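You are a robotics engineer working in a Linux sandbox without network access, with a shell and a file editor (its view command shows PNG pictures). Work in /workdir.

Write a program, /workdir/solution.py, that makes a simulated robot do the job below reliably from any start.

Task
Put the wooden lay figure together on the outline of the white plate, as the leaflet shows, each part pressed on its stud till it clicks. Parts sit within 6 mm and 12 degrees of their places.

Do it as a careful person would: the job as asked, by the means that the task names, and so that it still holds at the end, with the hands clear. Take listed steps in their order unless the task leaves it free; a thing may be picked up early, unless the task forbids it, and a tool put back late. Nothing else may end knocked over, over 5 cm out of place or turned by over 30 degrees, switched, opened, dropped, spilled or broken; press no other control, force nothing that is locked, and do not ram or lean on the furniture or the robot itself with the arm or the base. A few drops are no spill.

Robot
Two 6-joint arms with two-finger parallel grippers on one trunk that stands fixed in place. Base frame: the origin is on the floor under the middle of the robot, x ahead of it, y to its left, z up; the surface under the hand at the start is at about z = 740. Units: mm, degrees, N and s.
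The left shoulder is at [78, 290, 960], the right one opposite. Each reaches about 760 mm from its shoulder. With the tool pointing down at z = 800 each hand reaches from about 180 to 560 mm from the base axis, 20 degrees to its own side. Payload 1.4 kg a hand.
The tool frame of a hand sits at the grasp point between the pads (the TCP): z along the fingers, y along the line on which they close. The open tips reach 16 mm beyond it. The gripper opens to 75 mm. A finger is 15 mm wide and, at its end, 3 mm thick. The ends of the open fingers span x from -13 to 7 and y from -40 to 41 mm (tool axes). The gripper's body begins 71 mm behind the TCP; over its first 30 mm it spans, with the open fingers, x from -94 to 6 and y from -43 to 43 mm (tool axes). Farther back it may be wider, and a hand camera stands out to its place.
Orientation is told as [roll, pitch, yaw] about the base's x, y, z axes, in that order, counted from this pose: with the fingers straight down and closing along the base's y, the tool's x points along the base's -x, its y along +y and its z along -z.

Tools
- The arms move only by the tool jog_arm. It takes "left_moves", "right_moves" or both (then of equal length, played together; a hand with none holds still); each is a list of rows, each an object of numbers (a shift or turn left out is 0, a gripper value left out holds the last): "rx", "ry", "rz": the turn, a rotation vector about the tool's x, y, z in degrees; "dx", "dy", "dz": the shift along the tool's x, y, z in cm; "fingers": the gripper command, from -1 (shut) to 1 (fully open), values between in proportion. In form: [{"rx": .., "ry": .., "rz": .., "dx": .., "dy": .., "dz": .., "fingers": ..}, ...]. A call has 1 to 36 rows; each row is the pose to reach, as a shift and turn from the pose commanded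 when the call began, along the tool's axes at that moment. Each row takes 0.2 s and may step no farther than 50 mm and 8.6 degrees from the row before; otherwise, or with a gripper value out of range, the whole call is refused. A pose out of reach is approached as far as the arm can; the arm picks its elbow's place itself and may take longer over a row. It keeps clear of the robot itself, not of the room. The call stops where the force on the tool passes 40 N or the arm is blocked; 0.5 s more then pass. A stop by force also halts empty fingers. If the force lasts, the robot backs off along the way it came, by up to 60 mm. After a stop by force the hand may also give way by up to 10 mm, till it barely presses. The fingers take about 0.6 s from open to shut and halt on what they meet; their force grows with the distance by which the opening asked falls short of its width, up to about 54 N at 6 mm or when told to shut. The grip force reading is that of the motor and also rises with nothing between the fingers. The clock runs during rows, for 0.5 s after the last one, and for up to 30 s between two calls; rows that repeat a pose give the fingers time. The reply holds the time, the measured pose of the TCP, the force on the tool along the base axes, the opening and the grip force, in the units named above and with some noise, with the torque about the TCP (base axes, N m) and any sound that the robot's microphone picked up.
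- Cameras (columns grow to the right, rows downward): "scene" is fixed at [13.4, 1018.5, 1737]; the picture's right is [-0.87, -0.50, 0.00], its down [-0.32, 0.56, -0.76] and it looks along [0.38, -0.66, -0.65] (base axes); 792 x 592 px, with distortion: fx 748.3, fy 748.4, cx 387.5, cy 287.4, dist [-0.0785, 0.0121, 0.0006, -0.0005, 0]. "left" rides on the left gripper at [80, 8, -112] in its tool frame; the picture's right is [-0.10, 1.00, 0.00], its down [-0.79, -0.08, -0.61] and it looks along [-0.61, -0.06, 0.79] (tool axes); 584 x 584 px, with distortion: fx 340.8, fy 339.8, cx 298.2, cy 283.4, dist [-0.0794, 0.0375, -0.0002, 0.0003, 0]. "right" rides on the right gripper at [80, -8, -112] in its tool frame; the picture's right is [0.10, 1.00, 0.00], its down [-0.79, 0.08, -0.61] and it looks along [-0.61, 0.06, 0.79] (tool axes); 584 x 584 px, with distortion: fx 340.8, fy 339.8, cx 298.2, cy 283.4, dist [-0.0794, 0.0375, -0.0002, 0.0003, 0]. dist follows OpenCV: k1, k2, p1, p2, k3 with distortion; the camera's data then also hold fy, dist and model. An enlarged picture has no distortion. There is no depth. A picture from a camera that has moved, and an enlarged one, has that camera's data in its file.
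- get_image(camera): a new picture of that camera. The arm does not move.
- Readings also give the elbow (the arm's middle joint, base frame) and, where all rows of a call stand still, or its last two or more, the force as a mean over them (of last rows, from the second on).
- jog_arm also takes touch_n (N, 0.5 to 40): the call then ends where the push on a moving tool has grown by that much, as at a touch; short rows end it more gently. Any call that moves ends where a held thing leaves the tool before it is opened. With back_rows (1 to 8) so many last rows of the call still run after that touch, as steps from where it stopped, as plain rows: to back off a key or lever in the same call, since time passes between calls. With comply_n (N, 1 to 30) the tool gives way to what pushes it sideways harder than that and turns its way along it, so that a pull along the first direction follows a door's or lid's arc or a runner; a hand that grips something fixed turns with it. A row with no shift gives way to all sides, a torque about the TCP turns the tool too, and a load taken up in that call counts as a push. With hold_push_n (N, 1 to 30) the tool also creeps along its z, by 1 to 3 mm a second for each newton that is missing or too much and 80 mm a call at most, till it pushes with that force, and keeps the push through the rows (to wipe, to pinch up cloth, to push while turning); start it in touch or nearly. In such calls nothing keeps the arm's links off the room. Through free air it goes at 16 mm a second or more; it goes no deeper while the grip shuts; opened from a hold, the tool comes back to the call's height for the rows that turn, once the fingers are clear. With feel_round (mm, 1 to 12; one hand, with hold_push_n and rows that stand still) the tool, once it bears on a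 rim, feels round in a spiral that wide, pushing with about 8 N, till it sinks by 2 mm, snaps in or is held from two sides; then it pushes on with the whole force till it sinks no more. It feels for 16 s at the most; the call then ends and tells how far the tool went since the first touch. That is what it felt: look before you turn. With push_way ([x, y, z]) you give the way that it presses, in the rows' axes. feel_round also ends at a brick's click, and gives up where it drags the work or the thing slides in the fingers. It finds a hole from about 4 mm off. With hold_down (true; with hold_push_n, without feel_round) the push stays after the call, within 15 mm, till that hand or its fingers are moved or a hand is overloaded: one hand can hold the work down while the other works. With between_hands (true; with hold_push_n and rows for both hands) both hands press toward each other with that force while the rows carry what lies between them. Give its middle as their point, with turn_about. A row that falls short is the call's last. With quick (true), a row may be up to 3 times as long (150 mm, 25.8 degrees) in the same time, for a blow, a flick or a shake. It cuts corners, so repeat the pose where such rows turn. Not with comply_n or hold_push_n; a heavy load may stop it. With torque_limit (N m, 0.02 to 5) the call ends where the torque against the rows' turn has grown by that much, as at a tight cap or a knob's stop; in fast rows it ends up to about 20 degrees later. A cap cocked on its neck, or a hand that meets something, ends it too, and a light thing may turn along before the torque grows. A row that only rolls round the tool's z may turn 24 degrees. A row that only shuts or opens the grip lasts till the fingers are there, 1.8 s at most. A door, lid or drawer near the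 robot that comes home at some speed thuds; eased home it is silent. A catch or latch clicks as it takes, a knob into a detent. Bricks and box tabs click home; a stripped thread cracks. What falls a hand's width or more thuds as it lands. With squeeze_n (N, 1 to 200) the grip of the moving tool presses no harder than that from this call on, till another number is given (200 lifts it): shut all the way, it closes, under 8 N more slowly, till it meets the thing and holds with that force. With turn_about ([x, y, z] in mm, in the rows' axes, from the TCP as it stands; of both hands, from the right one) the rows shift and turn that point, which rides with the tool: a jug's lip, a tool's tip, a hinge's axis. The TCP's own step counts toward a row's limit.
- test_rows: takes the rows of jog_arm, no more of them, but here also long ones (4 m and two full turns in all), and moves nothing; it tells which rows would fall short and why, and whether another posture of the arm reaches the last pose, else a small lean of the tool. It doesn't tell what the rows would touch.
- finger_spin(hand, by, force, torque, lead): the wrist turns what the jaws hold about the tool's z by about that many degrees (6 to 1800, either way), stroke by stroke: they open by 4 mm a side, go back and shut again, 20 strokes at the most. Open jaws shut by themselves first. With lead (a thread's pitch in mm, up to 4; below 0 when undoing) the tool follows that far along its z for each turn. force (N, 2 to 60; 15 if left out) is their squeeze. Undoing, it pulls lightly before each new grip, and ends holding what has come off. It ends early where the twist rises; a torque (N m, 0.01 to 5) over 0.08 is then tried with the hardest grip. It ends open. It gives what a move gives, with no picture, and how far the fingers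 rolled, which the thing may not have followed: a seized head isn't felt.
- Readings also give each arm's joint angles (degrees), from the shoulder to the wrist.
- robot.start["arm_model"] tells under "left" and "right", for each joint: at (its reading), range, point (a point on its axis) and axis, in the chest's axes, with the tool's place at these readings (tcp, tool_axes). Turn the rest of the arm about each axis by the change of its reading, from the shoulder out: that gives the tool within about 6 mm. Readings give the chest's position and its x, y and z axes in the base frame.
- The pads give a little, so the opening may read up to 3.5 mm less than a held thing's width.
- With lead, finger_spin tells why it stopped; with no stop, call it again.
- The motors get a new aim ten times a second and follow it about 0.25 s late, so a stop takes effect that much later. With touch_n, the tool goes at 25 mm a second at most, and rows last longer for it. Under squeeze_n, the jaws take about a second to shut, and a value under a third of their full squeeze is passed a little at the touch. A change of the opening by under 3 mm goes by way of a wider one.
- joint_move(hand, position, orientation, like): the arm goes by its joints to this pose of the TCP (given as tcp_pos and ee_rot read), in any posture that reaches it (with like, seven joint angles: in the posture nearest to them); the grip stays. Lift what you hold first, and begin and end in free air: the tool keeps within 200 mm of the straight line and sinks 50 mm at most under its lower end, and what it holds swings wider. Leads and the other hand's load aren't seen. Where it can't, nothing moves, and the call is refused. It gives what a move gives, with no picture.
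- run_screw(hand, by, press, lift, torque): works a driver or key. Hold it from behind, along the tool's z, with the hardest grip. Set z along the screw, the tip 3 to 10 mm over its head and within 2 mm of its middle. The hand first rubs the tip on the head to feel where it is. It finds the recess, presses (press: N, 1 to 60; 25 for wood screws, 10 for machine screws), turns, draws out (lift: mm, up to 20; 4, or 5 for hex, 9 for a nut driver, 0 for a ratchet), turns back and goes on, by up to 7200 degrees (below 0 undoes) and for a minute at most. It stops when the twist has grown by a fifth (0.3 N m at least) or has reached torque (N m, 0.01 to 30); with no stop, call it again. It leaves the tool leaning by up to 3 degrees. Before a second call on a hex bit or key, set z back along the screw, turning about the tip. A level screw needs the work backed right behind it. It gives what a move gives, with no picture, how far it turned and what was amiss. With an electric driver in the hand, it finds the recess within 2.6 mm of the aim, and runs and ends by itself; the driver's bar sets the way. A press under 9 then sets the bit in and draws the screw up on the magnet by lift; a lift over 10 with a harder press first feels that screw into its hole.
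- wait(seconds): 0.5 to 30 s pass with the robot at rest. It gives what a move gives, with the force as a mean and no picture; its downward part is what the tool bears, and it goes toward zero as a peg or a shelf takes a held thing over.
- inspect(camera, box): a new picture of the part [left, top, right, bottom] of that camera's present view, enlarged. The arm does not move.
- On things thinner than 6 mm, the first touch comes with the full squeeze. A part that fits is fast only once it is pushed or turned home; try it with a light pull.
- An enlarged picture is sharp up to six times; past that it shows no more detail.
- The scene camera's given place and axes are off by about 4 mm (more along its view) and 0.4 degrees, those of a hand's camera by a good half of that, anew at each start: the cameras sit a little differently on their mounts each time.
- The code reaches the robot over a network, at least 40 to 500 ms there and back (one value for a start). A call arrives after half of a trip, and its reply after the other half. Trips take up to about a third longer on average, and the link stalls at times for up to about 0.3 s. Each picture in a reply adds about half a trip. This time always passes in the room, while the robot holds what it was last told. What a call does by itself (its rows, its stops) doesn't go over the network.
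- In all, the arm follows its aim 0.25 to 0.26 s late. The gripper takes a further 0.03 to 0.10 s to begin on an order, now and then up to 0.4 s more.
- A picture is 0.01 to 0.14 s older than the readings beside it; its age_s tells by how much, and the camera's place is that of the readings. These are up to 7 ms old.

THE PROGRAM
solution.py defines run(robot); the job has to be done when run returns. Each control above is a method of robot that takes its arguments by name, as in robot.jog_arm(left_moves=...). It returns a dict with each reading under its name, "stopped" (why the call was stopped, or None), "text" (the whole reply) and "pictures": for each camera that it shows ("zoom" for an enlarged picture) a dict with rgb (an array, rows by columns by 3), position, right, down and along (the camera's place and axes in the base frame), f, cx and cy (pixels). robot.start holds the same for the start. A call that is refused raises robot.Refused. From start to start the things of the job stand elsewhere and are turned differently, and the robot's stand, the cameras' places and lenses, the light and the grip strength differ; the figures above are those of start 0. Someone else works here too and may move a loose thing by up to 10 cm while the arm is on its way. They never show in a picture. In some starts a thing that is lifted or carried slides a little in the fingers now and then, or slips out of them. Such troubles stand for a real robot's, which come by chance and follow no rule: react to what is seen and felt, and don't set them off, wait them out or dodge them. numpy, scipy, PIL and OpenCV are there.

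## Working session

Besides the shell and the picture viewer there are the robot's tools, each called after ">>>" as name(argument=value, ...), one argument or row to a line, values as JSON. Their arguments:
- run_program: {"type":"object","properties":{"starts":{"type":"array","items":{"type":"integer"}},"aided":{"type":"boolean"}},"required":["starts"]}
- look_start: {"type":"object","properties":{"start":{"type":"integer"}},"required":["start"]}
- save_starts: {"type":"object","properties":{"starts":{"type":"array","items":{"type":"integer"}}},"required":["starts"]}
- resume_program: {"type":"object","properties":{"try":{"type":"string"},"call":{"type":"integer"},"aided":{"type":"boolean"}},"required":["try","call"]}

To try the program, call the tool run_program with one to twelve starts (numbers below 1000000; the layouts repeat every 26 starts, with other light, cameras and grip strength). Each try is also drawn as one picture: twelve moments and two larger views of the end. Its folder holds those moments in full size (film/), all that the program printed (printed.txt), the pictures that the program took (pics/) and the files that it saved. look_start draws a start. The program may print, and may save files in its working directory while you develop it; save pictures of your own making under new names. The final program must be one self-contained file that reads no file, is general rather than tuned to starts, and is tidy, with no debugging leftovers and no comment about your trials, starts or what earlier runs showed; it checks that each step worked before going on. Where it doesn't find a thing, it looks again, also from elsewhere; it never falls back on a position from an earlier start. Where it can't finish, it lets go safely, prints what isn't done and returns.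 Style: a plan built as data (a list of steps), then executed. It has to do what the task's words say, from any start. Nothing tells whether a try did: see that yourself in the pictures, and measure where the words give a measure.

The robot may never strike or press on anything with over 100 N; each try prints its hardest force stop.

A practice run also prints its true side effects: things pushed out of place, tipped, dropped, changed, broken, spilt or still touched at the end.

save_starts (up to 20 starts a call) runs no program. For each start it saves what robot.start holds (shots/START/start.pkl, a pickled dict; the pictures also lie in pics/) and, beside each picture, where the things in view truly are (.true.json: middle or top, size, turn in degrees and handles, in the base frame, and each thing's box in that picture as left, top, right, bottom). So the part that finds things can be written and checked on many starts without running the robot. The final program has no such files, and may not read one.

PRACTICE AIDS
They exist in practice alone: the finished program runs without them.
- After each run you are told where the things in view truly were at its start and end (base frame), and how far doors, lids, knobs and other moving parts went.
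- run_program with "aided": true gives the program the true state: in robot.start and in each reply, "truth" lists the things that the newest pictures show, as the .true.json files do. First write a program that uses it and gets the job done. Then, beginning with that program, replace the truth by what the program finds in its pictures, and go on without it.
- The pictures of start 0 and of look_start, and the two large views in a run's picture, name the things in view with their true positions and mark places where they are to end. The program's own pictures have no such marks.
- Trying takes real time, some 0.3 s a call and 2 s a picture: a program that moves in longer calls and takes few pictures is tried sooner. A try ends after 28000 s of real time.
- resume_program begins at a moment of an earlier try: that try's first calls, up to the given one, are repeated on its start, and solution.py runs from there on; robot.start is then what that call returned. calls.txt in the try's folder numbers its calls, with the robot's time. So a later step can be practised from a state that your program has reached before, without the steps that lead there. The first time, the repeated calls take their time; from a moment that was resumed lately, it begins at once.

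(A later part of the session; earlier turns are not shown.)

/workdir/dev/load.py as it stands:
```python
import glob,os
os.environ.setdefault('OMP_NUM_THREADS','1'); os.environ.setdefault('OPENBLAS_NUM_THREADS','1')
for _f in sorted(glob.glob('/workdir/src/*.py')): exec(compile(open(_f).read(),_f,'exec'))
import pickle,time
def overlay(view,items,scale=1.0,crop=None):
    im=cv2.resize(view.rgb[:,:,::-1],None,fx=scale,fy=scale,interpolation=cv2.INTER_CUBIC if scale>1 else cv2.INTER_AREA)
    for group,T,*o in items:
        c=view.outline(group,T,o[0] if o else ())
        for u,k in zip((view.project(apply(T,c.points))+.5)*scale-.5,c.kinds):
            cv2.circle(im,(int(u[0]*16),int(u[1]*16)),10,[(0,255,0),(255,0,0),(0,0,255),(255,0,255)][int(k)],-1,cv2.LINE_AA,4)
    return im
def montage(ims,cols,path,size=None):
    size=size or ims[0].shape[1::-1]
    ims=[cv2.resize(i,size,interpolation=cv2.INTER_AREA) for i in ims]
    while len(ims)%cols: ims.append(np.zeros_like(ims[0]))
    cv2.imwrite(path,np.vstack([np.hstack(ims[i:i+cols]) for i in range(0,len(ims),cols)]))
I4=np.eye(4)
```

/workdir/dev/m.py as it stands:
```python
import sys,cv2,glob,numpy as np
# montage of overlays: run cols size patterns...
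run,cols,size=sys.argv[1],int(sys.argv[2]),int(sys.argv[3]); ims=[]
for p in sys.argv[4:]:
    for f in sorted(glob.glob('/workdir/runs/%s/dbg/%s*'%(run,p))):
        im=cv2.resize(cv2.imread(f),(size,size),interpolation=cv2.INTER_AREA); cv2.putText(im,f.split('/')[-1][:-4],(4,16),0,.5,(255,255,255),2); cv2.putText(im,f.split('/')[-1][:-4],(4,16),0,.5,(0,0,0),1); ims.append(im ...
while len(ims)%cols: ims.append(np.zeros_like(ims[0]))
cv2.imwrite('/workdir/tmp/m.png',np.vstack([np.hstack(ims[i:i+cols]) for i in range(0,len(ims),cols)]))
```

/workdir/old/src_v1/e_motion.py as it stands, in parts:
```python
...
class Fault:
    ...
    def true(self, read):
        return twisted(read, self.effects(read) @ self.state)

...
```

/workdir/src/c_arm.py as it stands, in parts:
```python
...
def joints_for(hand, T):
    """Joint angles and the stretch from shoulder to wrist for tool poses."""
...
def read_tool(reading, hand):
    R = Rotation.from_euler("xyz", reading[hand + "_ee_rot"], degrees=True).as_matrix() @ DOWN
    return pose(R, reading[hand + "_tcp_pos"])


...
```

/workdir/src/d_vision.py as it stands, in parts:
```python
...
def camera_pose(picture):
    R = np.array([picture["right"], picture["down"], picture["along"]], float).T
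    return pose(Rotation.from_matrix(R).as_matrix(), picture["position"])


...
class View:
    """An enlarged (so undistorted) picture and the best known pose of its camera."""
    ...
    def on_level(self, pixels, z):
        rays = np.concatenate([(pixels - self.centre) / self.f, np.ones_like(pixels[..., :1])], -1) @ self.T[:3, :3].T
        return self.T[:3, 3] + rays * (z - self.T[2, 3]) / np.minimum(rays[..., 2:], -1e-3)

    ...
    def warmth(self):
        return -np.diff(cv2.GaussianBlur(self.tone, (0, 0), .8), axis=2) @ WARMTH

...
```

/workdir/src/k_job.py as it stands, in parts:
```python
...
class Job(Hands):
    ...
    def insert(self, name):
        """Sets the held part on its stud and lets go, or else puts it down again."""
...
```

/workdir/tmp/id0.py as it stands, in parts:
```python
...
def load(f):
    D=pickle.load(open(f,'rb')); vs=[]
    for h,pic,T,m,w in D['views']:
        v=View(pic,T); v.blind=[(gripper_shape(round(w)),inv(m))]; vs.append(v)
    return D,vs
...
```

```bash
cd /workdir; ls shots; grep -n "study\|SEARCH\|SETBACK" runs/027_start9/log.txt | head -50 | cut -c1-150; cat src/f_plate.py | sed -n 1,109p
```

```text
0
1
10
11
12
2
3
4
5
6
7
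8
9
14:[36   72]    study [ 626. -392.  755.] [('wooden pelvis', 0.72, 0.84, 0), ('wooden chest', 0.21, 0.46, 7)]
15:[38   74]    study [ 428. -388.  755.] [('red bag', 0.81, 0.89, 0)]
16:[40   78]    study [ 320. -309.  755.] [('dark forearm', 0.71, 0.76, 88), ('dark foot', 0.68, 0.73, 88)]
17:[41   80]    study [ 419. -296.  755.] [('dark shin', 0.79, 0.88, 0), ('dark thigh', 0.49, 0.68, 0)]
18:[43   82]    study [ 515. -286.  755.] [('dark upper arm', 0.83, 0.9, 0), ('dark shin', 0.38, 0.59, 1)]
19:[44   83]    study [ 611. -252.  755.] [('wooden waist', 0.75, 0.85, 0)]
20:[46   87]    study [ 351. -127.  755.] [('dark thigh', 0.76, 0.82, 0), ('dark shin', 0.28, 0.54, 15)]
21:[47   88]    study [324. -43. 755.] [('dark foot', 0.88, 0.82, 0), ('dark hand', 0.6, 0.68, 0)]
22:[48   89]    study [444. -26. 755.] [('pale forearm', 0.9, 0.92, 0), ('pale hand', 0.53, 0.65, 0)]
23:[49   92]    study [314.  72. 755.] [('dark hand', 0.87, 0.81, 21), ('dark foot', 0.58, 0.66, 19)]
24:[52   97]    study [404. 188. 755.] [('pale hand', 0.88, 0.92, 0), ('pale foot', 0.47, 0.63, 1)]
25:[53   98]    study [377. 255. 755.] [('pale shin', 0.89, 0.92, 0), ('pale thigh', 0.54, 0.69, 0)]
26:[55  104]    study [321. 324. 755.] [('pale upper arm', 0.71, 0.74, 25), ('pale hand', 0.36, 0.53, 18)]
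27:[57  108]    study [489. 335. 755.] [('wooden neck', 0.77, 0.87, 0), ('pale foot', 0.59, 0.72, 0)]
28:[58  109]    study [615. 355. 755.] [('wooden chest', 0.76, 0.86, 0)]
29:[59  111]    study [588. 451. 755.] [('pale thigh', 0.88, 0.92, 0), ('pale shin', 0.53, 0.67, 0)]
30:[60  112]    study [571. 550. 755.] [('wooden head', 0.92, 0.94, 0)]
31:[60  112]  SEARCH pale foot [577.  44. 758.]
33:[65  136]    study [726. 372. 755.] [('wooden waist', 0.17, 0.4, 13), ('pale hand', 0.16, 0.39, 27)]
37:[76  175]    study [743. 665. 755.] [('wooden neck', 0.21, 0.37, 176), ('pale hand', 0.13, 0.36, 103)]
43:[95  209]    study [726. 375. 755.] [('wooden waist', 0.19, 0.4, 13), ('pale hand', 0.2, 0.39, 19)]
48:[109  232]    study [726. 393. 755.] [('pale thigh', 0.12, 0.36, 27), ('pale shin', 0.12, 0.36, 0)]
50:[116  248]    study [731. 506. 755.] []
59:[144  288]    study [ 626. -390.  755.] [('wooden pelvis', 0.72, 0.84, 0)]
60:[146  292]    study [ 428. -388.  755.] [('red bag', 0.82, 0.9, 0)]
61:[148  294]    study [ 320. -307.  755.] [('dark forearm', 0.72, 0.77, 88), ('dark foot', 0.67, 0.72, 88)]
62:[149  296]    study [ 419. -296.  755.] [('dark shin', 0.79, 0.87, 0), ('dark thigh', 0.49, 0.68, 0)]
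63:[151  298]    study [ 515. -284.  755.] [('dark upper arm', 0.85, 0.91, 0), ('dark shin', 0.34, 0.57, 1)]
64:[152  299]    study [ 612. -251.  755.] [('wooden waist', 0.79, 0.88, 0)]
65:[154  302]    study [ 351. -127.  755.] [('dark thigh', 0.76, 0.82, 0), ('dark shin', 0.29, 0.54, 10)]
66:[155  303]    study [324. -42. 755.] [('dark foot', 0.87, 0.81, 0), ('dark hand', 0.61, 0.68, 0)]
67:[156  305]    study [444. -26. 755.] [('pale forearm', 0.9, 0.93, 0), ('pale hand', 0.51, 0.64, 0)]
68:[157  306]    study [314.  72. 755.] [('dark hand', 0.83, 0.79, 21), ('dark foot', 0.57, 0.66, 18)]
69:[160  313]    study [404. 188. 755.] [('pale hand', 0.88, 0.92, 0), ('pale foot', 0.56, 0.67, 0)]
70:[161  314]    study [377. 255. 755.] [('pale shin', 0.9, 0.92, 0), ('pale thigh', 0.53, 0.69, 0)]
71:[163  318]    study [321. 324. 755.] [('pale upper arm', 0.7, 0.73, 25), ('pale hand', 0.38, 0.54, 17)]
72:[165  321]    study [489. 337. 755.] [('wooden neck', 0.76, 0.85, 0), ('pale foot', 0.58, 0.7, 0)]
73:[166  322]    study [616. 355. 755.] [('wooden chest', 0.77, 0.87, 0)]
74:[167  324]    study [589. 450. 755.] [('pale thigh', 0.87, 0.92, 0), ('pale shin', 0.52, 0.67, 0)]
75:[168  325]    study [571. 552. 755.] [('wooden head', 0.92, 0.95, 0)]
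76:[171  334]    study [ 804. -493.  755.] [('wooden chest', 0.2, 0.35, 136), ('wooden pelvis', 0.2, 0.32, 147)]
77:[173  343]    study [ 798. -460.  755.] []
78:[175  353]    study [ 797. -430.  755.] [('wooden chest', 0.24, 0.34, 94), ('wooden pelvis', 0.21, 0.32, 138)]
79:[177  362]    study [ 799. -408.  755.] [('wooden chest', 0.21, 0.35, 95), ('wooden pelvis', 0.25, 0.33, 136)]
80:[180  374]    study [797. 131. 755.] [('pale foot', 0.35, 0.47, 18), ('wooden neck', 0.25, 0.41, 14)]
81:[182  378]    study [796. 167. 755.] [('pale foot', 0.32, 0.42, 1), ('wooden neck', 0.29, 0.41, 97)]
82:[184  381]    study [793. 183. 755.] [('wooden neck', 0.34, 0.44, 87), ('pale hand', 0.31, 0.4, 14)]
83:[186  385]    study [794. 216. 755.] [('pale foot', 0.32, 0.47, 20), ('wooden neck', 0.29, 0.44, 21)]
84:[188  389]    study [795. 239. 755.] [('pale foot', 0.33, 0.46, 139), ('wooden neck', 0.28, 0.41, 30)]
85:[190  397]    study [749. 665. 755.] [('pale hand', 0.38, 0.46, 90), ('wooden neck', 0.17, 0.38, 24)]


# ------------------------------------------------------------------------------------------ finding the plate


def plate_guesses(view, count=3):
    """Likely poses of the plate: its printed figure is matched to the picture as seen from above."""
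    cell, origin = 4., np.array([150., -550])
    grid = np.stack(np.meshgrid(np.arange(200), np.arange(275)), -1) * cell + origin
    pixels = view.project(np.concatenate([grid, np.full((275, 200, 1), PLATE_TOP)], -1))
    grey = cv2.remap(view.image(1.).min(2), pixels.astype(np.float32), None, cv2.INTER_LINEAR)
    white = np.percentile(grey[view.inside(pixels)], 98)
    above = np.clip((grey / white - .6) / .35, 0, 1).astype(np.float32)

    def bands(picture):
        return cv2.GaussianBlur(picture, (0, 0), 1) - .85 * cv2.GaussianBlur(picture, (0, 0), 4)

    above, guesses = cv2.copyMakeBorder(bands(above), *[70] * 4, cv2.BORDER_CONSTANT), []
    for angle in range(-180, 180, 3):
        drawing = np.zeros((141, 141), np.float32)
        for figure, shade in [(np.c_[PLATE_CORNERS, np.zeros(4)], 1.)] + [(f, .6) for f in PLATE.figures]:
            corners = (figure @ turn(Z * angle).T)[:, :2] / cell + 70
            cv2.fillPoly(drawing, [(corners * 16).astype(np.int32)], shade, shift=4)
        _, score, _, at = cv2.minMaxLoc(cv2.matchTemplate(above, bands(drawing), cv2.TM_CCORR))
        guesses.append((score, level_pose(*(origin + cell * np.array(at)), PLATE_TOP, angle)))
    best = []
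    for _, T in sorted(guesses, key=lambda g: -g[0]):
        if all(gap(T, other)[0] > 20 or gap(T, other)[1] > 8 for other in best):
            best.append(T)
    return best[:count]


def fit_plate(views, sigma):
    fits = [view.fit([(PLATE, HERE)], T, sigma, (8, 6, 4, 3, 2, 2))
            for view in views for T in plate_guesses(view)]
    return max(fits, key=lambda fit: fit.share)


def disc(radius):
    span = np.arange(-int(radius), int(radius) + 1)
    return (np.hypot(*np.meshgrid(span, span)) <= radius + .45).astype(np.uint8)


def from_above(view, picture, points):
    """The picture's values at a grid of points; not a number where the camera can't see them."""
    local = apply(inv(view.T), points)
    pixels = view.pixels(local).astype(np.float32)
    values = cv2.remap(np.where(view.blocked(), np.nan, picture).astype(np.float32), pixels, None, cv2.INTER_LINEAR)
    return np.where(view.inside(pixels) & (local[..., 2] > 30), values, np.nan)


class Bench:
    """The board that the plate lies on and the table's near edge, in the frame of the plate as it lay at first."""

    def __init__(self, views, plate):
        self.frame = plate
        xs, ys = np.arange(-760, 760, 2.), np.arange(-480, 300, 2.)

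        def step(cue, z, axis, band, allowed, rising):
            """Where the cue changes most along one axis, taken over a band of the other."""
            layers = np.array([from_above(view, cue(view), self.grid(xs, ys, z)) for view in views])
            layers, places = (layers[:, band], xs) if axis == 0 else (np.swapaxes(layers, 1, 2)[:, band], ys)
            steps = np.ma.masked_invalid(layers[..., 2:] - layers[..., :-2]).reshape(-1, len(places) - 2) * rising
            evidence = steps.clip(-.1, .1).filled(0).sum(0) / (steps.count(0) + 30)
            return places[1:-1][np.where(allowed[1:-1], evidence, -1).argmax()]

        (x0, y0), (x1, y1) = PLATE_CORNERS[0], PLATE_CORNERS[2]
        abreast = (ys > y0 - 60) & (ys < y1 - 10)
        left = step(View.shade, BOARD_TOP, 0, abreast, xs < x0 - 20, -1)
        right = step(View.shade, BOARD_TOP, 0, abreast, xs > x1 + 20, 1)
        width = (xs > left) & (xs < right)
        front = step(View.shade, TABLE_TOP, 1, width, ys < y0 - 15, -1)
        back = step(View.shade, BOARD_TOP, 1, width & ((xs < x0 - 15) | (xs > x1 + 15)), (ys > y1 - 10) & (ys < y1 + 100), 1)
        self.low, self.high = np.array([left, front]), np.array([right, back])
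        self.edge = step(View.warmth, TABLE_TOP, 1, width, ys < front - 14, -1)

    def grid(self, xs, ys, z):
        return apply(self.frame, np.stack(np.broadcast_arrays(xs, ys[:, None], z - PLATE_TOP), -1))

    def outside(self, points, plate):
        """How far the points lie outside the board, and outside the plate (below 0: inside)."""
        boxes = (self.frame, self.low, self.high), (plate, PLATE_CORNERS[0], PLATE_CORNERS[2])
        plans = [(apply(inv(T), points)[..., :2], low, high) for T, low, high in boxes]
        return [np.maximum(low - xy, xy - high).max(-1) for xy, low, high in plans]

    def level(self, points, plate):
        off_board, off_plate = self.outside(points, plate)
        return np.where(off_plate < 0, PLATE_TOP, np.where(off_board < 0, BOARD_TOP, TABLE_TOP))

    def flat_under(self, points, plate, margin):
        """Whether all the points stand over one level, clear of its edges."""
        sides = [(d.max(-1) < -margin, d.min(-1) > margin) for d in self.outside(points, plate)]
        return sides[1][0] | sides[1][1] & (sides[0][0] | sides[0][1])

    def rested(self, part, T, plate):
        corners = apply(T, part.corners)
        return shifted(T, Z * (self.level(corners, plate) - corners[:, 2]).max())

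    def clutter(self, view, plate):
        """The pixels that may be of wood without being a part: the floor and the sides of board and plate."""
        far = [[x, y, TABLE_TOP - PLATE_TOP] for x in (-1500, 1500) for y in (self.edge + 2, self.edge - 900)]
        pieces = [apply(self.frame, far)]
        for T, low, high, top in ((self.frame, self.low, self.high, -9), (plate, PLATE_CORNERS[0], PLATE_CORNERS[2], 0)):
            corners = np.array([low, [high[0], low[1]], high, [low[0], high[1]]])
            for a, b in zip(corners, np.roll(corners, -1, 0)):
                out = np.cross([*unit(b - a), 0], Z)[:2]
                if (apply(inv(T), view.T[:3, 3])[:2] - a) @ out > 0:
                    pieces.append(apply(T, prism([a - 2 * out, a + 2 * out, b - 2 * out, b + 2 * out], top - 9, top)))
        return view.painted(pieces)
```

```bash
cd /workdir; ls shots/9 shots/9/pics; python - <<'E'
import json,glob
for f in glob.glob('shots/9/pics/*scene*.true.json'):
    d=json.load(open(f))
    for t in (d if isinstance(d,list) else d.get('things',d)): print(str(t)[:260])
E
grep -n inspect runs/027_start9/calls.txt | awk '{print NR, $1}' | sed -n '38,50p'; ls runs/027_start9/pics | sed -n '38,50p'
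```

```text
shots/9:
pics
start.pkl

shots/9/pics:
000_left.json
000_left.png
000_left.true.json
000_right.json
000_right.png
000_right.true.json
000_scene.json
000_scene.png
000_scene.true.json
{'name': 'wooden pelvis', 'centre': [620.0, -386.0, 759.0], 'size': [71.0, 54.0, 20.0], 'yaw': 61.0, 'tilt': 0, 'foot_top_z': [749.0, 769.0], 'box': [534, 450, 576, 500]}
{'name': 'wooden waist', 'centre': [609.0, -243.0, 758.0], 'size': [52.0, 26.0, 19.0], 'yaw': -80.0, 'tilt': 0, 'foot_top_z': [749.0, 768.0], 'box': [499, 387, 522, 412]}
{'name': 'wooden chest', 'centre': [612.0, 360.0, 760.0], 'size': [80.0, 93.0, 22.0], 'yaw': -179.0, 'tilt': 0, 'foot_top_z': [749.0, 771.0], 'box': [403, 203, 437, 227]}
{'name': 'wooden neck', 'centre': [478.0, 344.0, 757.0], 'size': [46.0, 18.0, 17.0], 'yaw': 162.0, 'tilt': 0, 'foot_top_z': [749.0, 766.0], 'box': [355, 218, 375, 228]}
{'name': 'wooden head', 'centre': [575.0, 563.0, 751.0], 'size': [55.0, 30.0, 22.0], 'yaw': -166.0, 'tilt': 0, 'foot_top_z': [740.0, 762.0], 'box': [379, 176, 399, 187]}
{'name': 'pale thigh', 'centre': [587.0, 456.0, 759.0], 'size': [97.0, 29.0, 20.0], 'yaw': 173.0, 'tilt': 0, 'foot_top_z': [749.0, 769.0], 'box': [381, 192, 421, 202]}
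{'name': 'pale shin', 'centre': [375.0, 263.0, 758.0], 'size': [98.0, 21.0, 18.0], 'yaw': 129.0, 'tilt': 0, 'foot_top_z': [749.0, 767.0], 'box': [331, 249, 341, 256]}
{'name': 'pale foot', 'centre': [736.0, 400.0, 749.0], 'size': [46.0, 27.0, 16.0], 'yaw': -100.0, 'tilt': 91, 'foot_top_z': [727.0, 770.0], 'box': [461, 199, 470, 211]}
{'name': 'pale upper arm', 'centre': [337.0, 364.0, 757.0], 'size': [66.0, 52.0, 18.0], 'yaw': -84.0, 'tilt': 22, 'foot_top_z': [738.0, 776.0]}
{'name': 'pale forearm', 'centre': [442.0, -19.0, 757.0], 'size': [70.0, 20.0, 17.0], 'yaw': 101.0, 'tilt': 0, 'foot_top_z': [749.0, 766.0], 'box': [366, 310, 388, 334]}
{'name': 'pale hand', 'centre': [402.0, 195.0, 757.0], 'size': [58.0, 16.0, 16.0], 'yaw': -180.0, 'tilt': 0, 'foot_top_z': [749.0, 765.0], 'box': [327, 255, 354, 268]}
{'name': 'dark thigh', 'centre': [350.0, -119.0, 759.0], 'size': [94.0, 42.0, 20.0], 'yaw': 32.0, 'tilt': 0, 'foot_top_z': [749.0, 769.0], 'box': [313, 349, 351, 387]}
{'name': 'dark shin', 'centre': [419.0, -289.0, 758.0], 'size': [97.0, 26.0, 18.0], 'yaw': 72.0, 'tilt': 0, 'foot_top_z': [749.0, 767.0], 'box': [382, 417, 407, 470]}
{'name': 'dark foot', 'centre': [329.0, -26.0, 748.0], 'size': [47.0, 25.0, 16.0], 'yaw': 80.0, 'tilt': 0, 'foot_top_z': [740.0, 756.0], 'box': [309, 326, 321, 346]}
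{'name': 'dark upper arm', 'centre': [511.0, -275.0, 758.0], 'size': [64.0, 55.0, 18.0], 'yaw': 91.0, 'tilt': 0, 'foot_top_z': [749.0, 767.0], 'box': [431, 410, 479, 440]}
{'name': 'dark forearm', 'centre': [324.0, -301.0, 748.0], 'size': [67.0, 34.0, 17.0], 'yaw': 79.0, 'tilt': 89, 'foot_top_z': [721.0, 775.0], 'box': [322, 442, 338, 486]}
38 62:62
39 63:63
40 65:65
41 67:67
42 68:68
43 70:70
44 71:71
45 73:73
46 74:74
47 76:76
48 78:78
49 79:79
50 82:82
035_zoom.png
037_zoom.json
037_zoom.png
038_zoom.json
038_zoom.png
040_zoom.json
040_zoom.png
042_zoom.json
042_zoom.png
043_zoom.json
043_zoom.png
045_zoom.json
045_zoom.png
```

```bash
cd /workdir; ls runs/027_start9/pics | head -12 | tr '\n' ' '; python - <<'E'
import cv2,numpy as np,glob
fs=sorted(glob.glob('runs/027_start9/pics/*_zoom.png'))
print(len(fs),[f[-12:] for f in fs[36:44]])
ims=[cv2.resize(cv2.imread(fs[i]),(600,600)) for i in (38,39)]
cv2.imwrite('tmp/m.png',np.hstack(ims))
E
```

```text
000_left.json 000_left.png 000_right.json 000_right.png 000_scene.json 000_scene.png 001_zoom.json 001_zoom.png 005_zoom.json 005_zoom.png 007_zoom.json 007_zoom.png 454 ['071_zoom.png', '073_zoom.png', '074_zoom.png', '077_zoom.png', '080_zoom.png', '081_zoom.png', '083_zoom.png', '084_zoom.png']
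```

View /workdir/tmp/m.png

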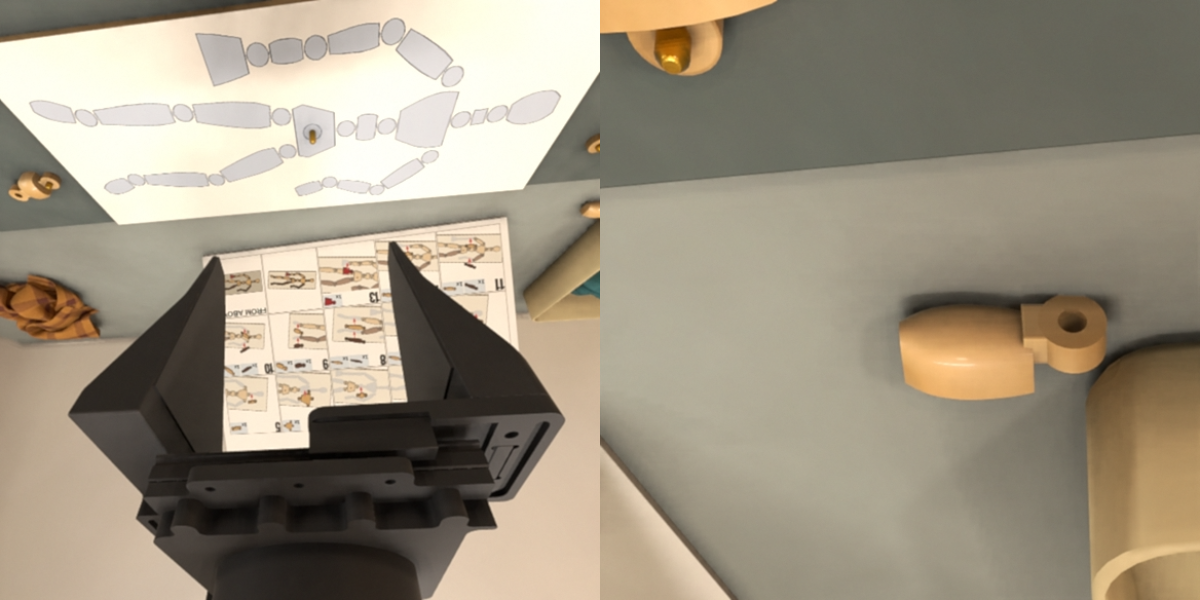

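```bash
cd /workdir; cat > tmp/t9.py <<'E'
import sys; sys.path.insert(0,'dev')
from load import *
import json
def pic(run,n):
    d=json.load(open(f'runs/{run}/pics/{n}_zoom.json')); d['rgb']=cv2.imread(f'runs/{run}/pics/{n}_zoom.png')[:,:,::-1]; return d
v=View(pic('027_start9','077'))
w=v.warmth(); print(v.T[:3,3], v.on_level(np.array([[400*584/600,350*584/600]]),749.), v.size)
for p in [(370,350),(470,320),(560,450),(200,400),(200,100),(60,10),(450,450)]:
    c=-np.diff(v.tone[p[1]-5:p[1]+5,p[0]-5:p[0]+5].mean((0,1))); print(p,w[p[1],p[0]].round(2),c.round(2))
E
python tmp/t9.py; sed -n '28,60p' runs/027_start9/log.txt | cut -c1-150
```

```text
[ 454.3  454.  1002.4] [[734.0788634  397.22959381 749.        ]] [584 584]
(370, 350) 0.42 [0.25 0.38]
(470, 320) 0.5 [0.3  0.45]
(560, 450) 0.35 [0.19 0.35]
(200, 400) 0.09 [0.03 0.12]
(200, 100) 0.04 [-0.01  0.11]
(60, 10) 0.44 [0.25 0.43]
(450, 450) 0.09 [0.04 0.12]
[58  109]    study [615. 355. 755.] [('wooden chest', 0.76, 0.86, 0)]
[59  111]    study [588. 451. 755.] [('pale thigh', 0.88, 0.92, 0), ('pale shin', 0.53, 0.67, 0)]
[60  112]    study [571. 550. 755.] [('wooden head', 0.92, 0.94, 0)]
[60  112]  SEARCH pale foot [577.  44. 758.]
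[62  119]    sight l True 0.93/3534 [-0.   0.1 -0.1  0.5 -0.5 -0.6]
[65  136]    study [726. 372. 755.] [('wooden waist', 0.17, 0.4, 13), ('pale hand', 0.16, 0.39, 27)]
[67  148]    sight l True 0.83/3712 [-0.  -0.  -0.2  0.9  0.1 -0. ]
[70  152]    sight l True 0.85/3474 [ 0.  -0.   0.  -0.   0.2  0.2]
[73  160]    sight l True 0.78/3298 [ 0.  -0.   0.1 -0.5 -0.1 -0.4]
[76  175]    study [743. 665. 755.] [('wooden neck', 0.21, 0.37, 176), ('pale hand', 0.13, 0.36, 103)]
[78  180]    sight l True 0.87/1816 [ 0.1 -0.   0.   0.3  0.5  0.3]
[82  186]    sight r True 0.98/3380 [-0.   0.   0.1 -0.2 -0.4  0.2]
[85  190]    sight r True 0.94/2592 [ 0.1  0.  -0.1  0.1  0.6  0.2]
[88  194]    sight r True 0.98/1821 [ 0.   0.   0.  -0.3 -0.2 -0. ]
[92  202]    sight l True 0.91/3570 [-0.   0.  -0.1  0.4 -0.4 -0.1]
[95  209]    study [726. 375. 755.] [('wooden waist', 0.19, 0.4, 13), ('pale hand', 0.2, 0.39, 19)]
[97  214]    sight l True 0.93/3711 [ 0.  -0.  -0.1  0.3 -0.2  0.1]
[100  217]    sight l True 0.79/3459 [ 0.  -0.   0.  -0.1  0.4  0.2]
[103  221]    sight l True 0.80/3306 [-0.  -0.   0.1 -0.3 -0.2 -0.3]
[106  225]    sight l True 0.89/1884 [-0.1 -0.1  0.1  0.  -0.4 -0.3]
[109  232]    study [726. 393. 755.] [('pale thigh', 0.12, 0.36, 27), ('pale shin', 0.12, 0.36, 0)]
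[112  238]    sight r True 0.98/3378 [ 0.   0.  -0.1  0.5  0.6  0.2]
[116  248]    study [731. 506. 755.] []
[119  253]    sight r True 0.96/2738 [ 0.   0.1  0.  -0.3  0.  -0.1]
[122  257]    sight r True 0.97/1546 [-0.   0.   0.  -0.4 -0.2 -0. ]
[126  263]    sight l True 0.76/3394 [-0.  -0.  -0.1  0.3 -0.2  0.2]
[129  266]    sight l True 0.69/3304 [-0.   0.   0.  -0.1  0.2 -0. ]
[132  270]    sight l True 0.67/1830 [ 0.  -0.1 -0.1  0.8  0.1 -0.1]
[136  276]    sight r True 0.98/3376 [ 0.   0.   0.1 -0.3 -0.4  0.2]
[139  280]    sight r True 0.96/2632 [ 0.  -0.  -0.   0.   0.1 -0. ]
[142  284]    sight r True 0.98/1698 [-0.   0.  -0.  -0.1 -0.1 -0. ]
[144  288]    study [ 626. -390.  755.] [('wooden pelvis', 0.72, 0.84, 0)]
[146  292]    study [ 428. -388.  755.] [('red bag', 0.82, 0.9, 0)]
```

```bash
cd /workdir; awk '/STEP 18 /{p=1} p{print} /^\[78[0-9] /{if(p)exit}' runs/027_start3/log.txt | cut -c1-330 | head -40; echo; awk '/STEP 18 /{p=1} p{print} /^\[65[7-9] /{if(p)exit}' runs/027_start7/log.txt | cut -c1-330 | head -30
```

```text
[748 1660] STEP 18 assemble ['dark hand']
[748 1661]    spot cost 11.1 [563.  25. 758.]
[748 1661]  plan dark hand right at [ 459. -295.  749.] tilt 1 tip [26.5  0.   6.1] lean 38 w 16.0 open 32.0 cost 1.6 slack 50 staged
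[751 1670]    refit dark hand 0.78/200 [-0.2  0.4 -0.2 -2.3  0.4 -0.3]
[754 1674]    grip 0.0 -> 13.9 [-0.6  0.6  1.5]
[756 1677]    load True 0.72/165 [ 0.8  0.7  0.5 -2.2 -0.3  0.3]
[756 1677]    seating [ inf  0.   2.  20.4]
[756 1678]    spot cost 9.9 [563.  25. 758.]
[758 1686]    load True 0.67/165 [ 0.4 -0.  -0.3  0.2  0.2 -0.1]
[760 1691]    grip 24.4 -> 24.0 [ 0.1 -0.9  0.8]
[762 1693]    refit dark hand 0.83/194 [ 0.2 -0.3  0.1  0.7  1.5  0.8]
[762 1693]  plan dark hand left at [565.  27. 759.] tilt 0 tip [21.8  0.   5.5] lean 30 w 16.0 open 32.0 cost 1.3 slack 10 direct
[765 1699]    refit dark hand 0.80/207 [ 0.6  0.4  0.1  2.2 -4.5 -0. ]
[768 1702]    grip 0.0 -> 13.5 [ 2.3 -1.1  2.3]
[770 1705]    load True 0.93/151 [ 0.  -0.3 -0.3 -1.  -0.1 -0.5]
[770 1705]    seating [ 3.6  0.   2.  24. ]
[770 1705]  insert dark hand left slack 27
[770 1705]    seating [ 3.6  0.   2.  24. ]
   !! call 771 t 1233.7 ['heard: pop', 'stopped in row 2 (left hand): the force on the tool passed its limit at 40 N (the readings are from after the stop); the commanded pose is now the measured one']
[772 1707]    load True 0.80/150 [ 0.3  0.1 -0.2 -0.4  0.1  0.2]
[772 1707] SETBACK the left arm was stopped on its way
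[772 1708]    spot cost 6.0 [579. 450. 749.]
   !! call 773 t 1235.8 ["left hand out of reach, approached as far as the arm can: row 1 (row 1: the arm can't take that pose from this posture; short by 13.0 mm and 0.0 degrees)"]
   !! call 774 t 1236.8 ["left hand out of reach, approached as far as the arm can: row 1 (row 1: the arm can't take that pose from this posture; short by 37.0 mm and 2.0 degrees)", 'stopped in row 2 (left hand): the force on the tool passed its limit at 40 N (the readings are from after the stop); the commanded pose is now the 
[775 1713]    load True 0.96/150 [ 0.7  0.3 -0.1  0.   0.1 -0.1]
[775 1713] SETBACK the left arm was stopped on its way
[775 1714]    spot cost 6.0 [509. 562. 740.]
   !! call 776 t 1239.1 ["left hand out of reach, approached as far as the arm can: row 1 (row 1: the arm can't take that pose from this posture; short by 10.0 mm and 0.0 degrees)"]
   !! call 777 t 1242.0 ["left hand out of reach, approached as far as the arm can: row 11 (row 11: the arm would meet the robot's body; short by 7.0 mm and 1.0 degrees)"]
[778 1719]    load True 0.94/150 [-0.8 -0.2  0.1  0.6 -0.4 -0.4]
[778 1719] SETBACK the left arm was stopped on its way
[778 1720]    spot cost 6.0 [583. 398. 749.]
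[780 1726]    load True 0.93/148 [ 0.6 -0.1 -0.2 -0.6  0.3  0.5]

[642 1739] STEP 18 assemble ['dark hand']
[642 1739]  plan dark hand left at [ 312. -240.  748.] tilt 23 tip [25.3  0.   8.5] lean 30 w 16.0 open 32.0 cost 2.2 slack 8 direct
   !! call 643 t 1271.5 ["left hand out of reach, approached as far as the arm can: row 13 (row 13: the arm would meet the robot's body; short by 8.0 mm and 0.0 degrees)"]
[644 1742]    refit dark hand 0.80/199 [ 5.1  0.8  3.9 -3.3  2.1  4.1]
   !! call 645 t 1273.9 ["left hand out of reach, approached as far as the arm can: row 3 (row 3: the arm can't take that pose from this posture; short by 6.0 mm and 2.0 degrees)"]
   !! call 646 t 1275.3 ["left hand out of reach, approached as far as the arm can: row 2 (row 2: the arm can't take that pose from this posture; short by 4.0 mm and 1.0 degrees)"]
   !! call 647 t 1276.5 ["left hand out of reach, approached as far as the arm can: row 1 (row 1: the arm can't take that pose from this posture; short by 4.0 mm and 1.0 degrees)"]
   !! call 648 t 1277.7 ["left hand out of reach, approached as far as the arm can: row 1 (row 1: the arm can't take that pose from this posture; short by 4.0 mm and 1.0 degrees)"]
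   !! call 650 t 1280.9 ["left hand out of reach, approached as far as the arm can: row 1 (row 1: the arm can't take that pose from this posture; short by 6.0 mm and 0.0 degrees)"]
[651 1748]    grip 0.0 -> 13.6 [-0.6  0.6  1.6]
   !! call 652 t 1284.1 ["left hand out of reach, approached as far as the arm can: row 3 (row 3: the arm can't take that pose from this posture; short by 11.0 mm and 0.0 degrees)"]
[654 1751]    load True 0.67/165 [ 6.1 -2.5  2.2  0.1 -0.4 -0.9]
[654 1751]    seating [11.7  4.   2.  24.1]
[654 1751]  insert dark hand left slack 3
[654 1751]    seating [11.7  4.   2.  24.1]
   !! call 655 t 1287.8 ["left hand out of reach, approached as far as the arm can: row 2 (row 2: the arm can't take that pose from this posture; short by 7.0 mm and 0.0 degrees)"]
   !! call 656 t 1289.3 ["left hand out of reach, approached as far as the arm can: row 2 (row 2: the arm would meet the robot's body; short by 16.0 mm and 4.0 degrees)"]
[657 1755]    load True 0.81/165 [-0.4  0.2 -0.4  1.3 -0.3 -1. ]
```

```bash
cd /workdir; cat dev/aid.py dev/recs.py; ls runs/027_start3; python dev/m.py 027_start3 3 520 0765_ 0770_ 0772_ 0775_ 0778_ 0780_
```

```text
from load import *
np.set_printoptions(linewidth=200,suppress=True,precision=1)
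def truth_pose(t):
    name={'red handbag':'red bag'}.get(t['name'],t['name']); p=PARTS[name]
    c=p.corners@p.seat[:3,:3].T; mid=(c.min(0)+c.max(0))/2
    R=turn(Z*t['yaw']); return name,pose(R@p.seat[:3,:3],np.array(t['centre'])-R@mid)
def truths(r): return {{'red handbag':'red bag'}.get(t['name'],t['name']):t for t in r.get('truth',[])}
class Spy:
    "wraps the robot: logs stops and sounds, keeps the truth and the last picture"
    def __init__(s,robot): s.r=robot; s.start=robot.start; s.Refused=robot.Refused; s.truth=truths(robot.start); s.n=0; s.t=robot.start.get('t',0)
    def __getattr__(s,k):
        f=getattr(s.r,k)
        def call(**a):
            r=f(**a); s.n+=1; s.last=r; s.t=r.get('t',s.t)
            s.fresh=truths(r); s.truth.update(s.fresh)
            odd=[l for l in r['text'].split('\n') if l.startswith(('heard','stopped')) or 'reach' in l]
            if odd: print('   !! call',s.n,'t',s.t,[o[:400] for o in odd])
            return r
        return call
from load import *
np.set_printoptions(linewidth=200,suppress=True,precision=2)
def records(run,kind=None):
    out=[]
    with open('/workdir/runs/%s/fits.pkl'%run,'rb') as f:
        while True:
            try: r=pickle.load(f)
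            except EOFError: break
            r['run']=run
            if kind is None or r['tag'].startswith(kind): out.append(r)
    return out
def shape_of(n,r): return PLATE if n=='plate' else gripper_shape(round(r['width'])) if n=='gripper' else PARTS[n]
def view_of(r,k=1.):
    rgb=cv2.imdecode(r['png'],1)[:,:,::-1]
    if k<1: rgb=cv2.resize(rgb,None,fx=k,fy=k,interpolation=cv2.INTER_AREA)
    v=View(dict(f=r['f']*min(k,1),cx=(r['centre'][0]+.5)*min(k,1)-.5,cy=(r['centre'][1]+.5)*min(k,1)-.5,rgb=rgb),r['cam'])
    v.blind=[(shape_of(n,r),b) for n,b in r['blind']]; return v
def holds(run):
    out=[]; last=None
    for r in records(run):
        if r['tag'].startswith('load'):
            if last is None or last['tag']!=r['tag']: out.append([])
            out[-1].append(r); last=r
        elif r['tag'].startswith('refit'): last=None
    return out
def local(r): return inv(r['cam'])@r['T']
calls.txt
ck
dbg
film
film.png
fits.pkl
log.txt
pics
printed.txt
solution.py
```

View /workdir/tmp/m.png

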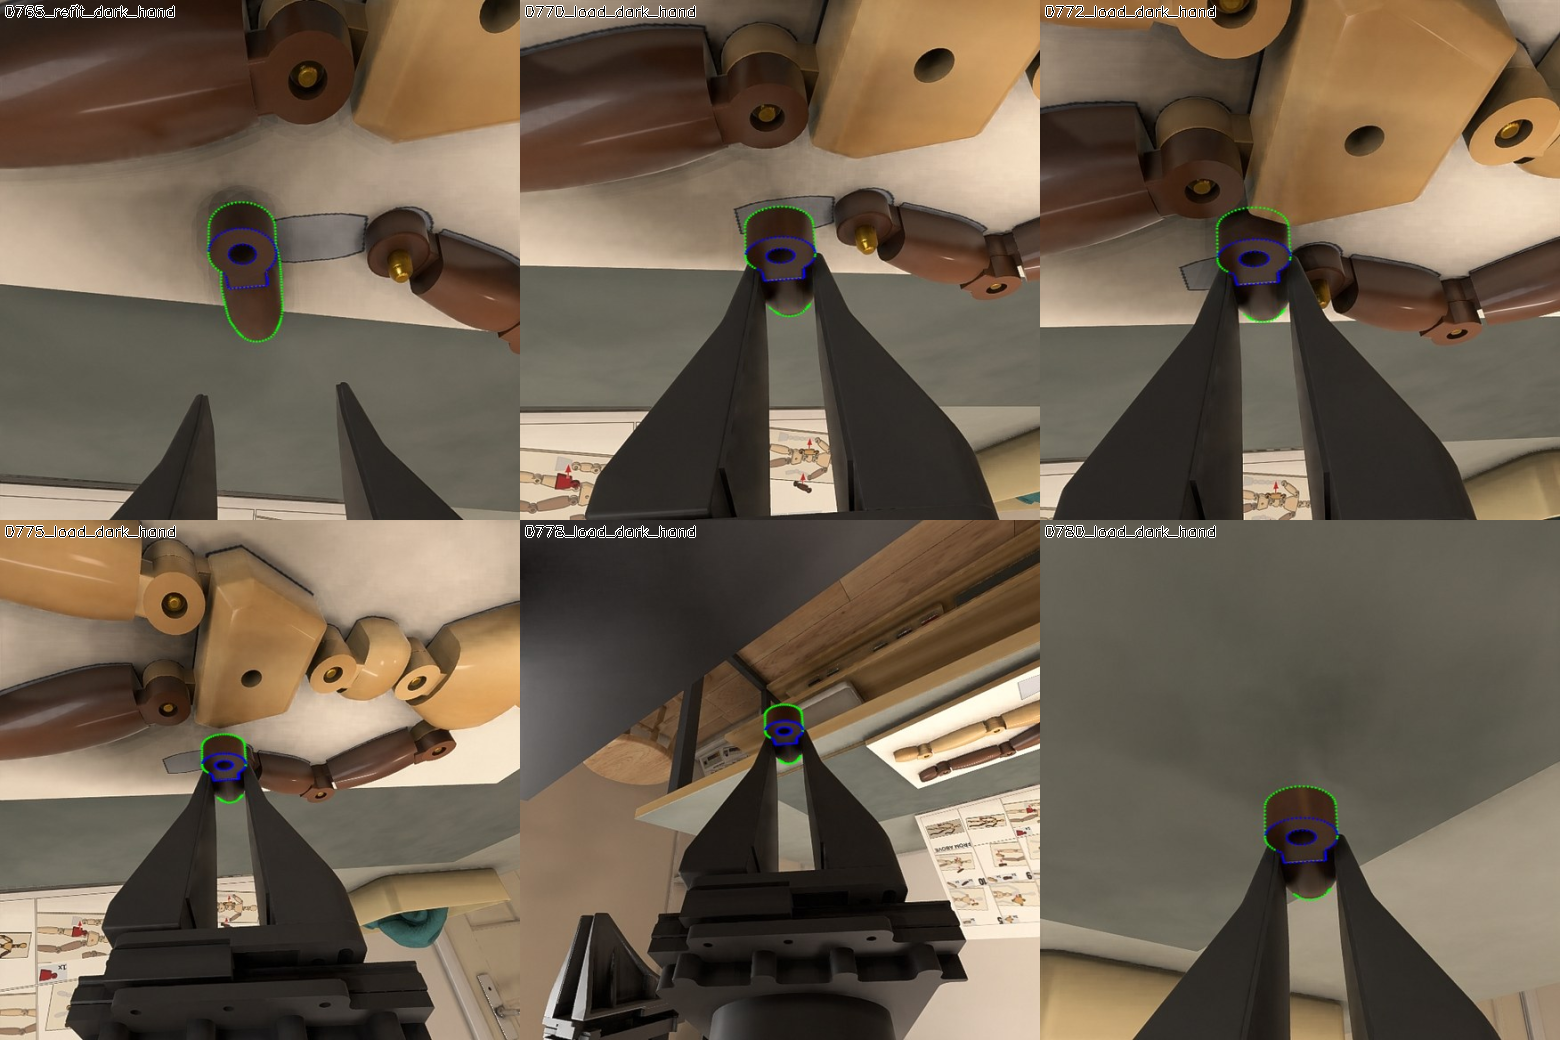

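```bash
cd /workdir; cat > dev/poses.py <<'E'
# read poses and joints at the pictures of a run: run hand first last
from load import *
import json,sys
np.set_printoptions(linewidth=200,suppress=True,precision=1)
def pictures(run):
    calls=[int(l.split()[0]) for l in open(f'/workdir/runs/{run}/calls.txt') if 'inspect' in l]
    return dict(zip(calls,sorted(glob.glob(f'/workdir/runs/{run}/pics/*_zoom.json'),key=lambda f:int(f.split('/')[-1].split('_')[0]))))
def picture(f):
    d=json.load(open(f)); d['rgb']=cv2.imread(f[:-4]+'png')[:,:,::-1]; return d
if __name__=='__main__':
    run,hand,a,b=sys.argv[1],sys.argv[2],int(sys.argv[3]),int(sys.argv[4])
    st=pickle.load(open('/workdir/shots/0/start.pkl','rb')); mount=inv(read_tool(st,hand))@camera_pose(st['pictures'][hand])
    for n,f in pictures(run).items():
        if a<=n<=b:
            T=camera_pose(json.load(open(f)))@inv(mount); q,s=joints_for(hand,T); print(n,T[:3,3],'z',T[:3,2].round(2),'q',q,'stretch %.0f'%s)
E
python dev/poses.py 027_start3 left 763 790; sed -n '768,781p' runs/027_start3/calls.txt;  python dev/poses.py 027_start7 left 642 662
```

```text
765 [581.1  29.1 824.5] z [ 0.5  0.1 -0.8] q [ 30.7  70.   32.2  54.6 111.8  45.4] stretch 510
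770 [581.3  22.8 818.7] z [ 0.5  0.1 -0.8] q [ 31.4  76.2  20.9  60.6 112.7  46. ] stretch 515
772 [563.5  33.6 790.3] z [ 0.4  0.2 -0.9] q [ 31.3  77.9  22.7  62.9 112.4  46. ] stretch 515
775 [549.8  40.6 799.2] z [ 0.4  0.2 -0.9] q [ 31.4  75.8  24.6  66.3 112.3  46. ] stretch 514
778 [ 174.9 -150.7  867.8] z [ 0.3 -0.1 -0.9] q [ 77.8  44.3  67.9  57.4 105.6  41. ] stretch 460
780 [595.6 416.7 808.3] z [ 0.4  0.3 -0.8] q [ -9.7  52.3  70.9  28.1 105.7  28.1] stretch 453
784 [593.9 417.7 809.9] z [ 0.4  0.3 -0.8] q [ -9.9  51.2  72.9  26.5 105.2  27.9] stretch 449
786 [597.4 416.7 818.5] z [ 0.4  0.3 -0.8] q [ -9.7  51.4  70.3  28.9 105.4  27. ] stretch 455
768 1230.9 s jog_arm
769 1232.2 s jog_arm
770 1232.4 s inspect
771 1233.7 s jog_arm
772 1233.9 s inspect
773 1235.8 s jog_arm
774 1236.8 s jog_arm
775 1237.0 s inspect
776 1239.1 s jog_arm
777 1242.0 s jog_arm
778 1242.2 s inspect
779 1248.4 s jog_arm
780 1248.6 s inspect
781 1250.5 s jog_arm
642 [391.3  43.2 840.6] z [ 0.1  0.1 -1. ] q [ 43.6  45.8  73.2  61.7  94.5 -41.8] stretch 448
644 [ 269.1 -230.4  813.8] z [-0.  -0.3 -1. ] q [ 70.8  65.4  42.6  57.6  82.8 -86.5] stretch 500
654 [ 275.9 -225.3  779.7] z [-0.  -0.2 -1. ] q [ 70.4  76.   28.6  65.2  84.2 -84.1] stretch 512
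657 [ 237.5 -195.7  814.4] z [-0.  -0.2 -1. ] q [ 73.8  55.7  60.5  54.4  85.9 -92.1] stretch 474
659 [ 309.8 -169.2  810. ] z [-0.  -0.4 -0.9] q [ 59.9  54.5  64.4  39.4  76.5 -27.2] stretch 467
```

```bash
cd /workdir; awk '/STEP 12 /{p=1} p{print} /^\[50[0-9] /{if(p)exit}' runs/027_start1/log.txt | cut -c1-200 | head -24; echo; awk '/STEP 12 /{p=1} p{print} /^\[110[4-9] /{if(p)exit}' runs/027_start2/log.txt | cut -c1-200 | head -20; echo; grep -h -B6 -A3 "SEARCH" runs/027_start4/log.txt | cut -c1-170 | head -24
```

```text
[481 1003] STEP 12 assemble ['dark foot']
[481 1003]  plan dark foot right at [ 327. -229.  749.] tilt 0 tip [22.4  0.   3. ] lean -0 w 17.9 open 33.9 cost 0.1 slack 48 direct
[483 1009]    refit dark foot 0.83/245 [ 0.5  0.  -0.2 -0.3 -0.4  0. ]
[486 1013]    grip 0.0 -> 16.4 [-0.3  0.1  0.9]
[488 1016]    load True 0.83/191 [ 5.1  0.   0.5 -1.7 -0.3  4.5]
[488 1016]    seating [ inf  0.   2.  22.9]
[488 1017]    spot cost inf None
[488 1017]  UNLOAD
[491 1024]    grip 32.4 -> 32.3 [0.  0.4 0.4]
[492 1026]  SEARCH dark foot [410. -45. 776.]
[494 1029]    sight r True 0.86/4615 [-0.  -0.  -0.  -0.6 -0.5  0.2]
[496 1031]    study [420. -56. 755.] [('dark foot', 0.9, 0.91, 0), ('dark hand', 0.55, 0.73, 1)]
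[496 1031]  plan dark foot right at [420. -70. 758.] tilt 0 tip [22.4  0.   3. ] lean -0 w 17.9 open 33.9 cost 0.1 slack 39 direct
[498 1035]    refit dark foot 0.45/241 None
[498 1035]  SEARCH dark foot [414. -55. 766.]
[500 1039]    sight r True 0.85/4582 [-0.   0.  -0.1  0.1  0.3  0.1]

[1087 2125] STEP 12 assemble ['dark foot']
[1087 2125]  plan dark foot right at [316. -58. 750.] tilt 1 tip [14.9  0.   3. ] lean -0 w 17.6 open 33.6 cost 1.0 slack 42 direct
[1089 2127]    refit dark foot 0.49/237 [-3.1 -0.9 -0.7 -0.2  2.7 -1.5]
[1094 2132]    grip 0.0 -> 16.6 [-0.2 -0.4  0.5]
[1096 2134]    load True 0.84/183 [-0.9 -5.3 -3.1 -2.7  1.4  5.9]
[1096 2134]    seating [ inf  0.   2.  23.1]
[1096 2135]    spot cost inf None
[1096 2135]  UNLOAD
[1099 2141]    grip 32.6 -> 32.8 [1.2 2.  1.2]
[1100 2142]  SEARCH dark foot [385.   1. 776.]
[1103 2146]    sight l True 0.78/4631 [-0.1 -0.1 -0.   0.8 -1.6  0.2]
[1105 2148]    study [390.   2. 755.] [('dark foot', 0.89, 0.9, 0), ('dark hand', 0.56, 0.71, 0)]

[63  109]    study [645. 315. 755.] [('wooden head', 0.91, 0.93, 0)]
[65  112]    study [455. 328. 755.] [('pale foot', 0.88, 0.89, 0), ('pale hand', 0.47, 0.62, 1)]
[65  112] STEP 1 clear_the_way []
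[65  113]    spot cost 2.6 [ 499. -467.  749.]
[65  113]  plan dark thigh right at [ 428. -263.  749.] tilt 0 tip [27.4 -0.   3. ] lean -0 w 23.8 open 39.8 cost 0.4 slack 51 staged
[68  122]    refit dark thigh 0.06/418 None
[68  122]  SEARCH dark thigh [ 387. -263.  759.]
[70  125]    sight r True 0.77/2769 [-0.1  0.  -0.1  0.5  0.3 -0.8]
[72  128]    study [ 396. -314.  755.] [('dark thigh', 0.8, 0.87, 0), ('dark shin', 0.34, 0.58, 4)]
[72  131]    spot cost 2.6 [ 427. -493.  749.]
--
[839 1807]    load True 0.71/180 [  1.6  -0.9 -36.1   6.3  -0.1   0.7]
[839 1807]    seating [ inf -7.   2.  20.1]
[839 1808]    spot cost 4.0 [ 376. -373.  749.]
[841 1815]    load True 0.73/181 [ 0.4  0.2  1.  -1.  -1.1  0.2]
[843 1819]    grip 24.1 -> 24.0 [-0.5  0.4  1.3]
[845 1820]    refit red bag 0.28/271 None
[845 1820]  SEARCH red bag [ 376. -389.  757.]
[847 1823]    sight r True 0.82/3197 [ 0.   0.   0.2 -0.8  0.1 -0.3]
[849 1825]    study [ 378. -396.  755.] [('red bag', 0.75, 0.85, 0)]
[849 1825]  plan red bag right at [ 384. -378.  750.] tilt 0 tip [26.4 -0.   3. ] lean -0 w 32.7 open 48.7 cost 1.7 slack 37 direct
```

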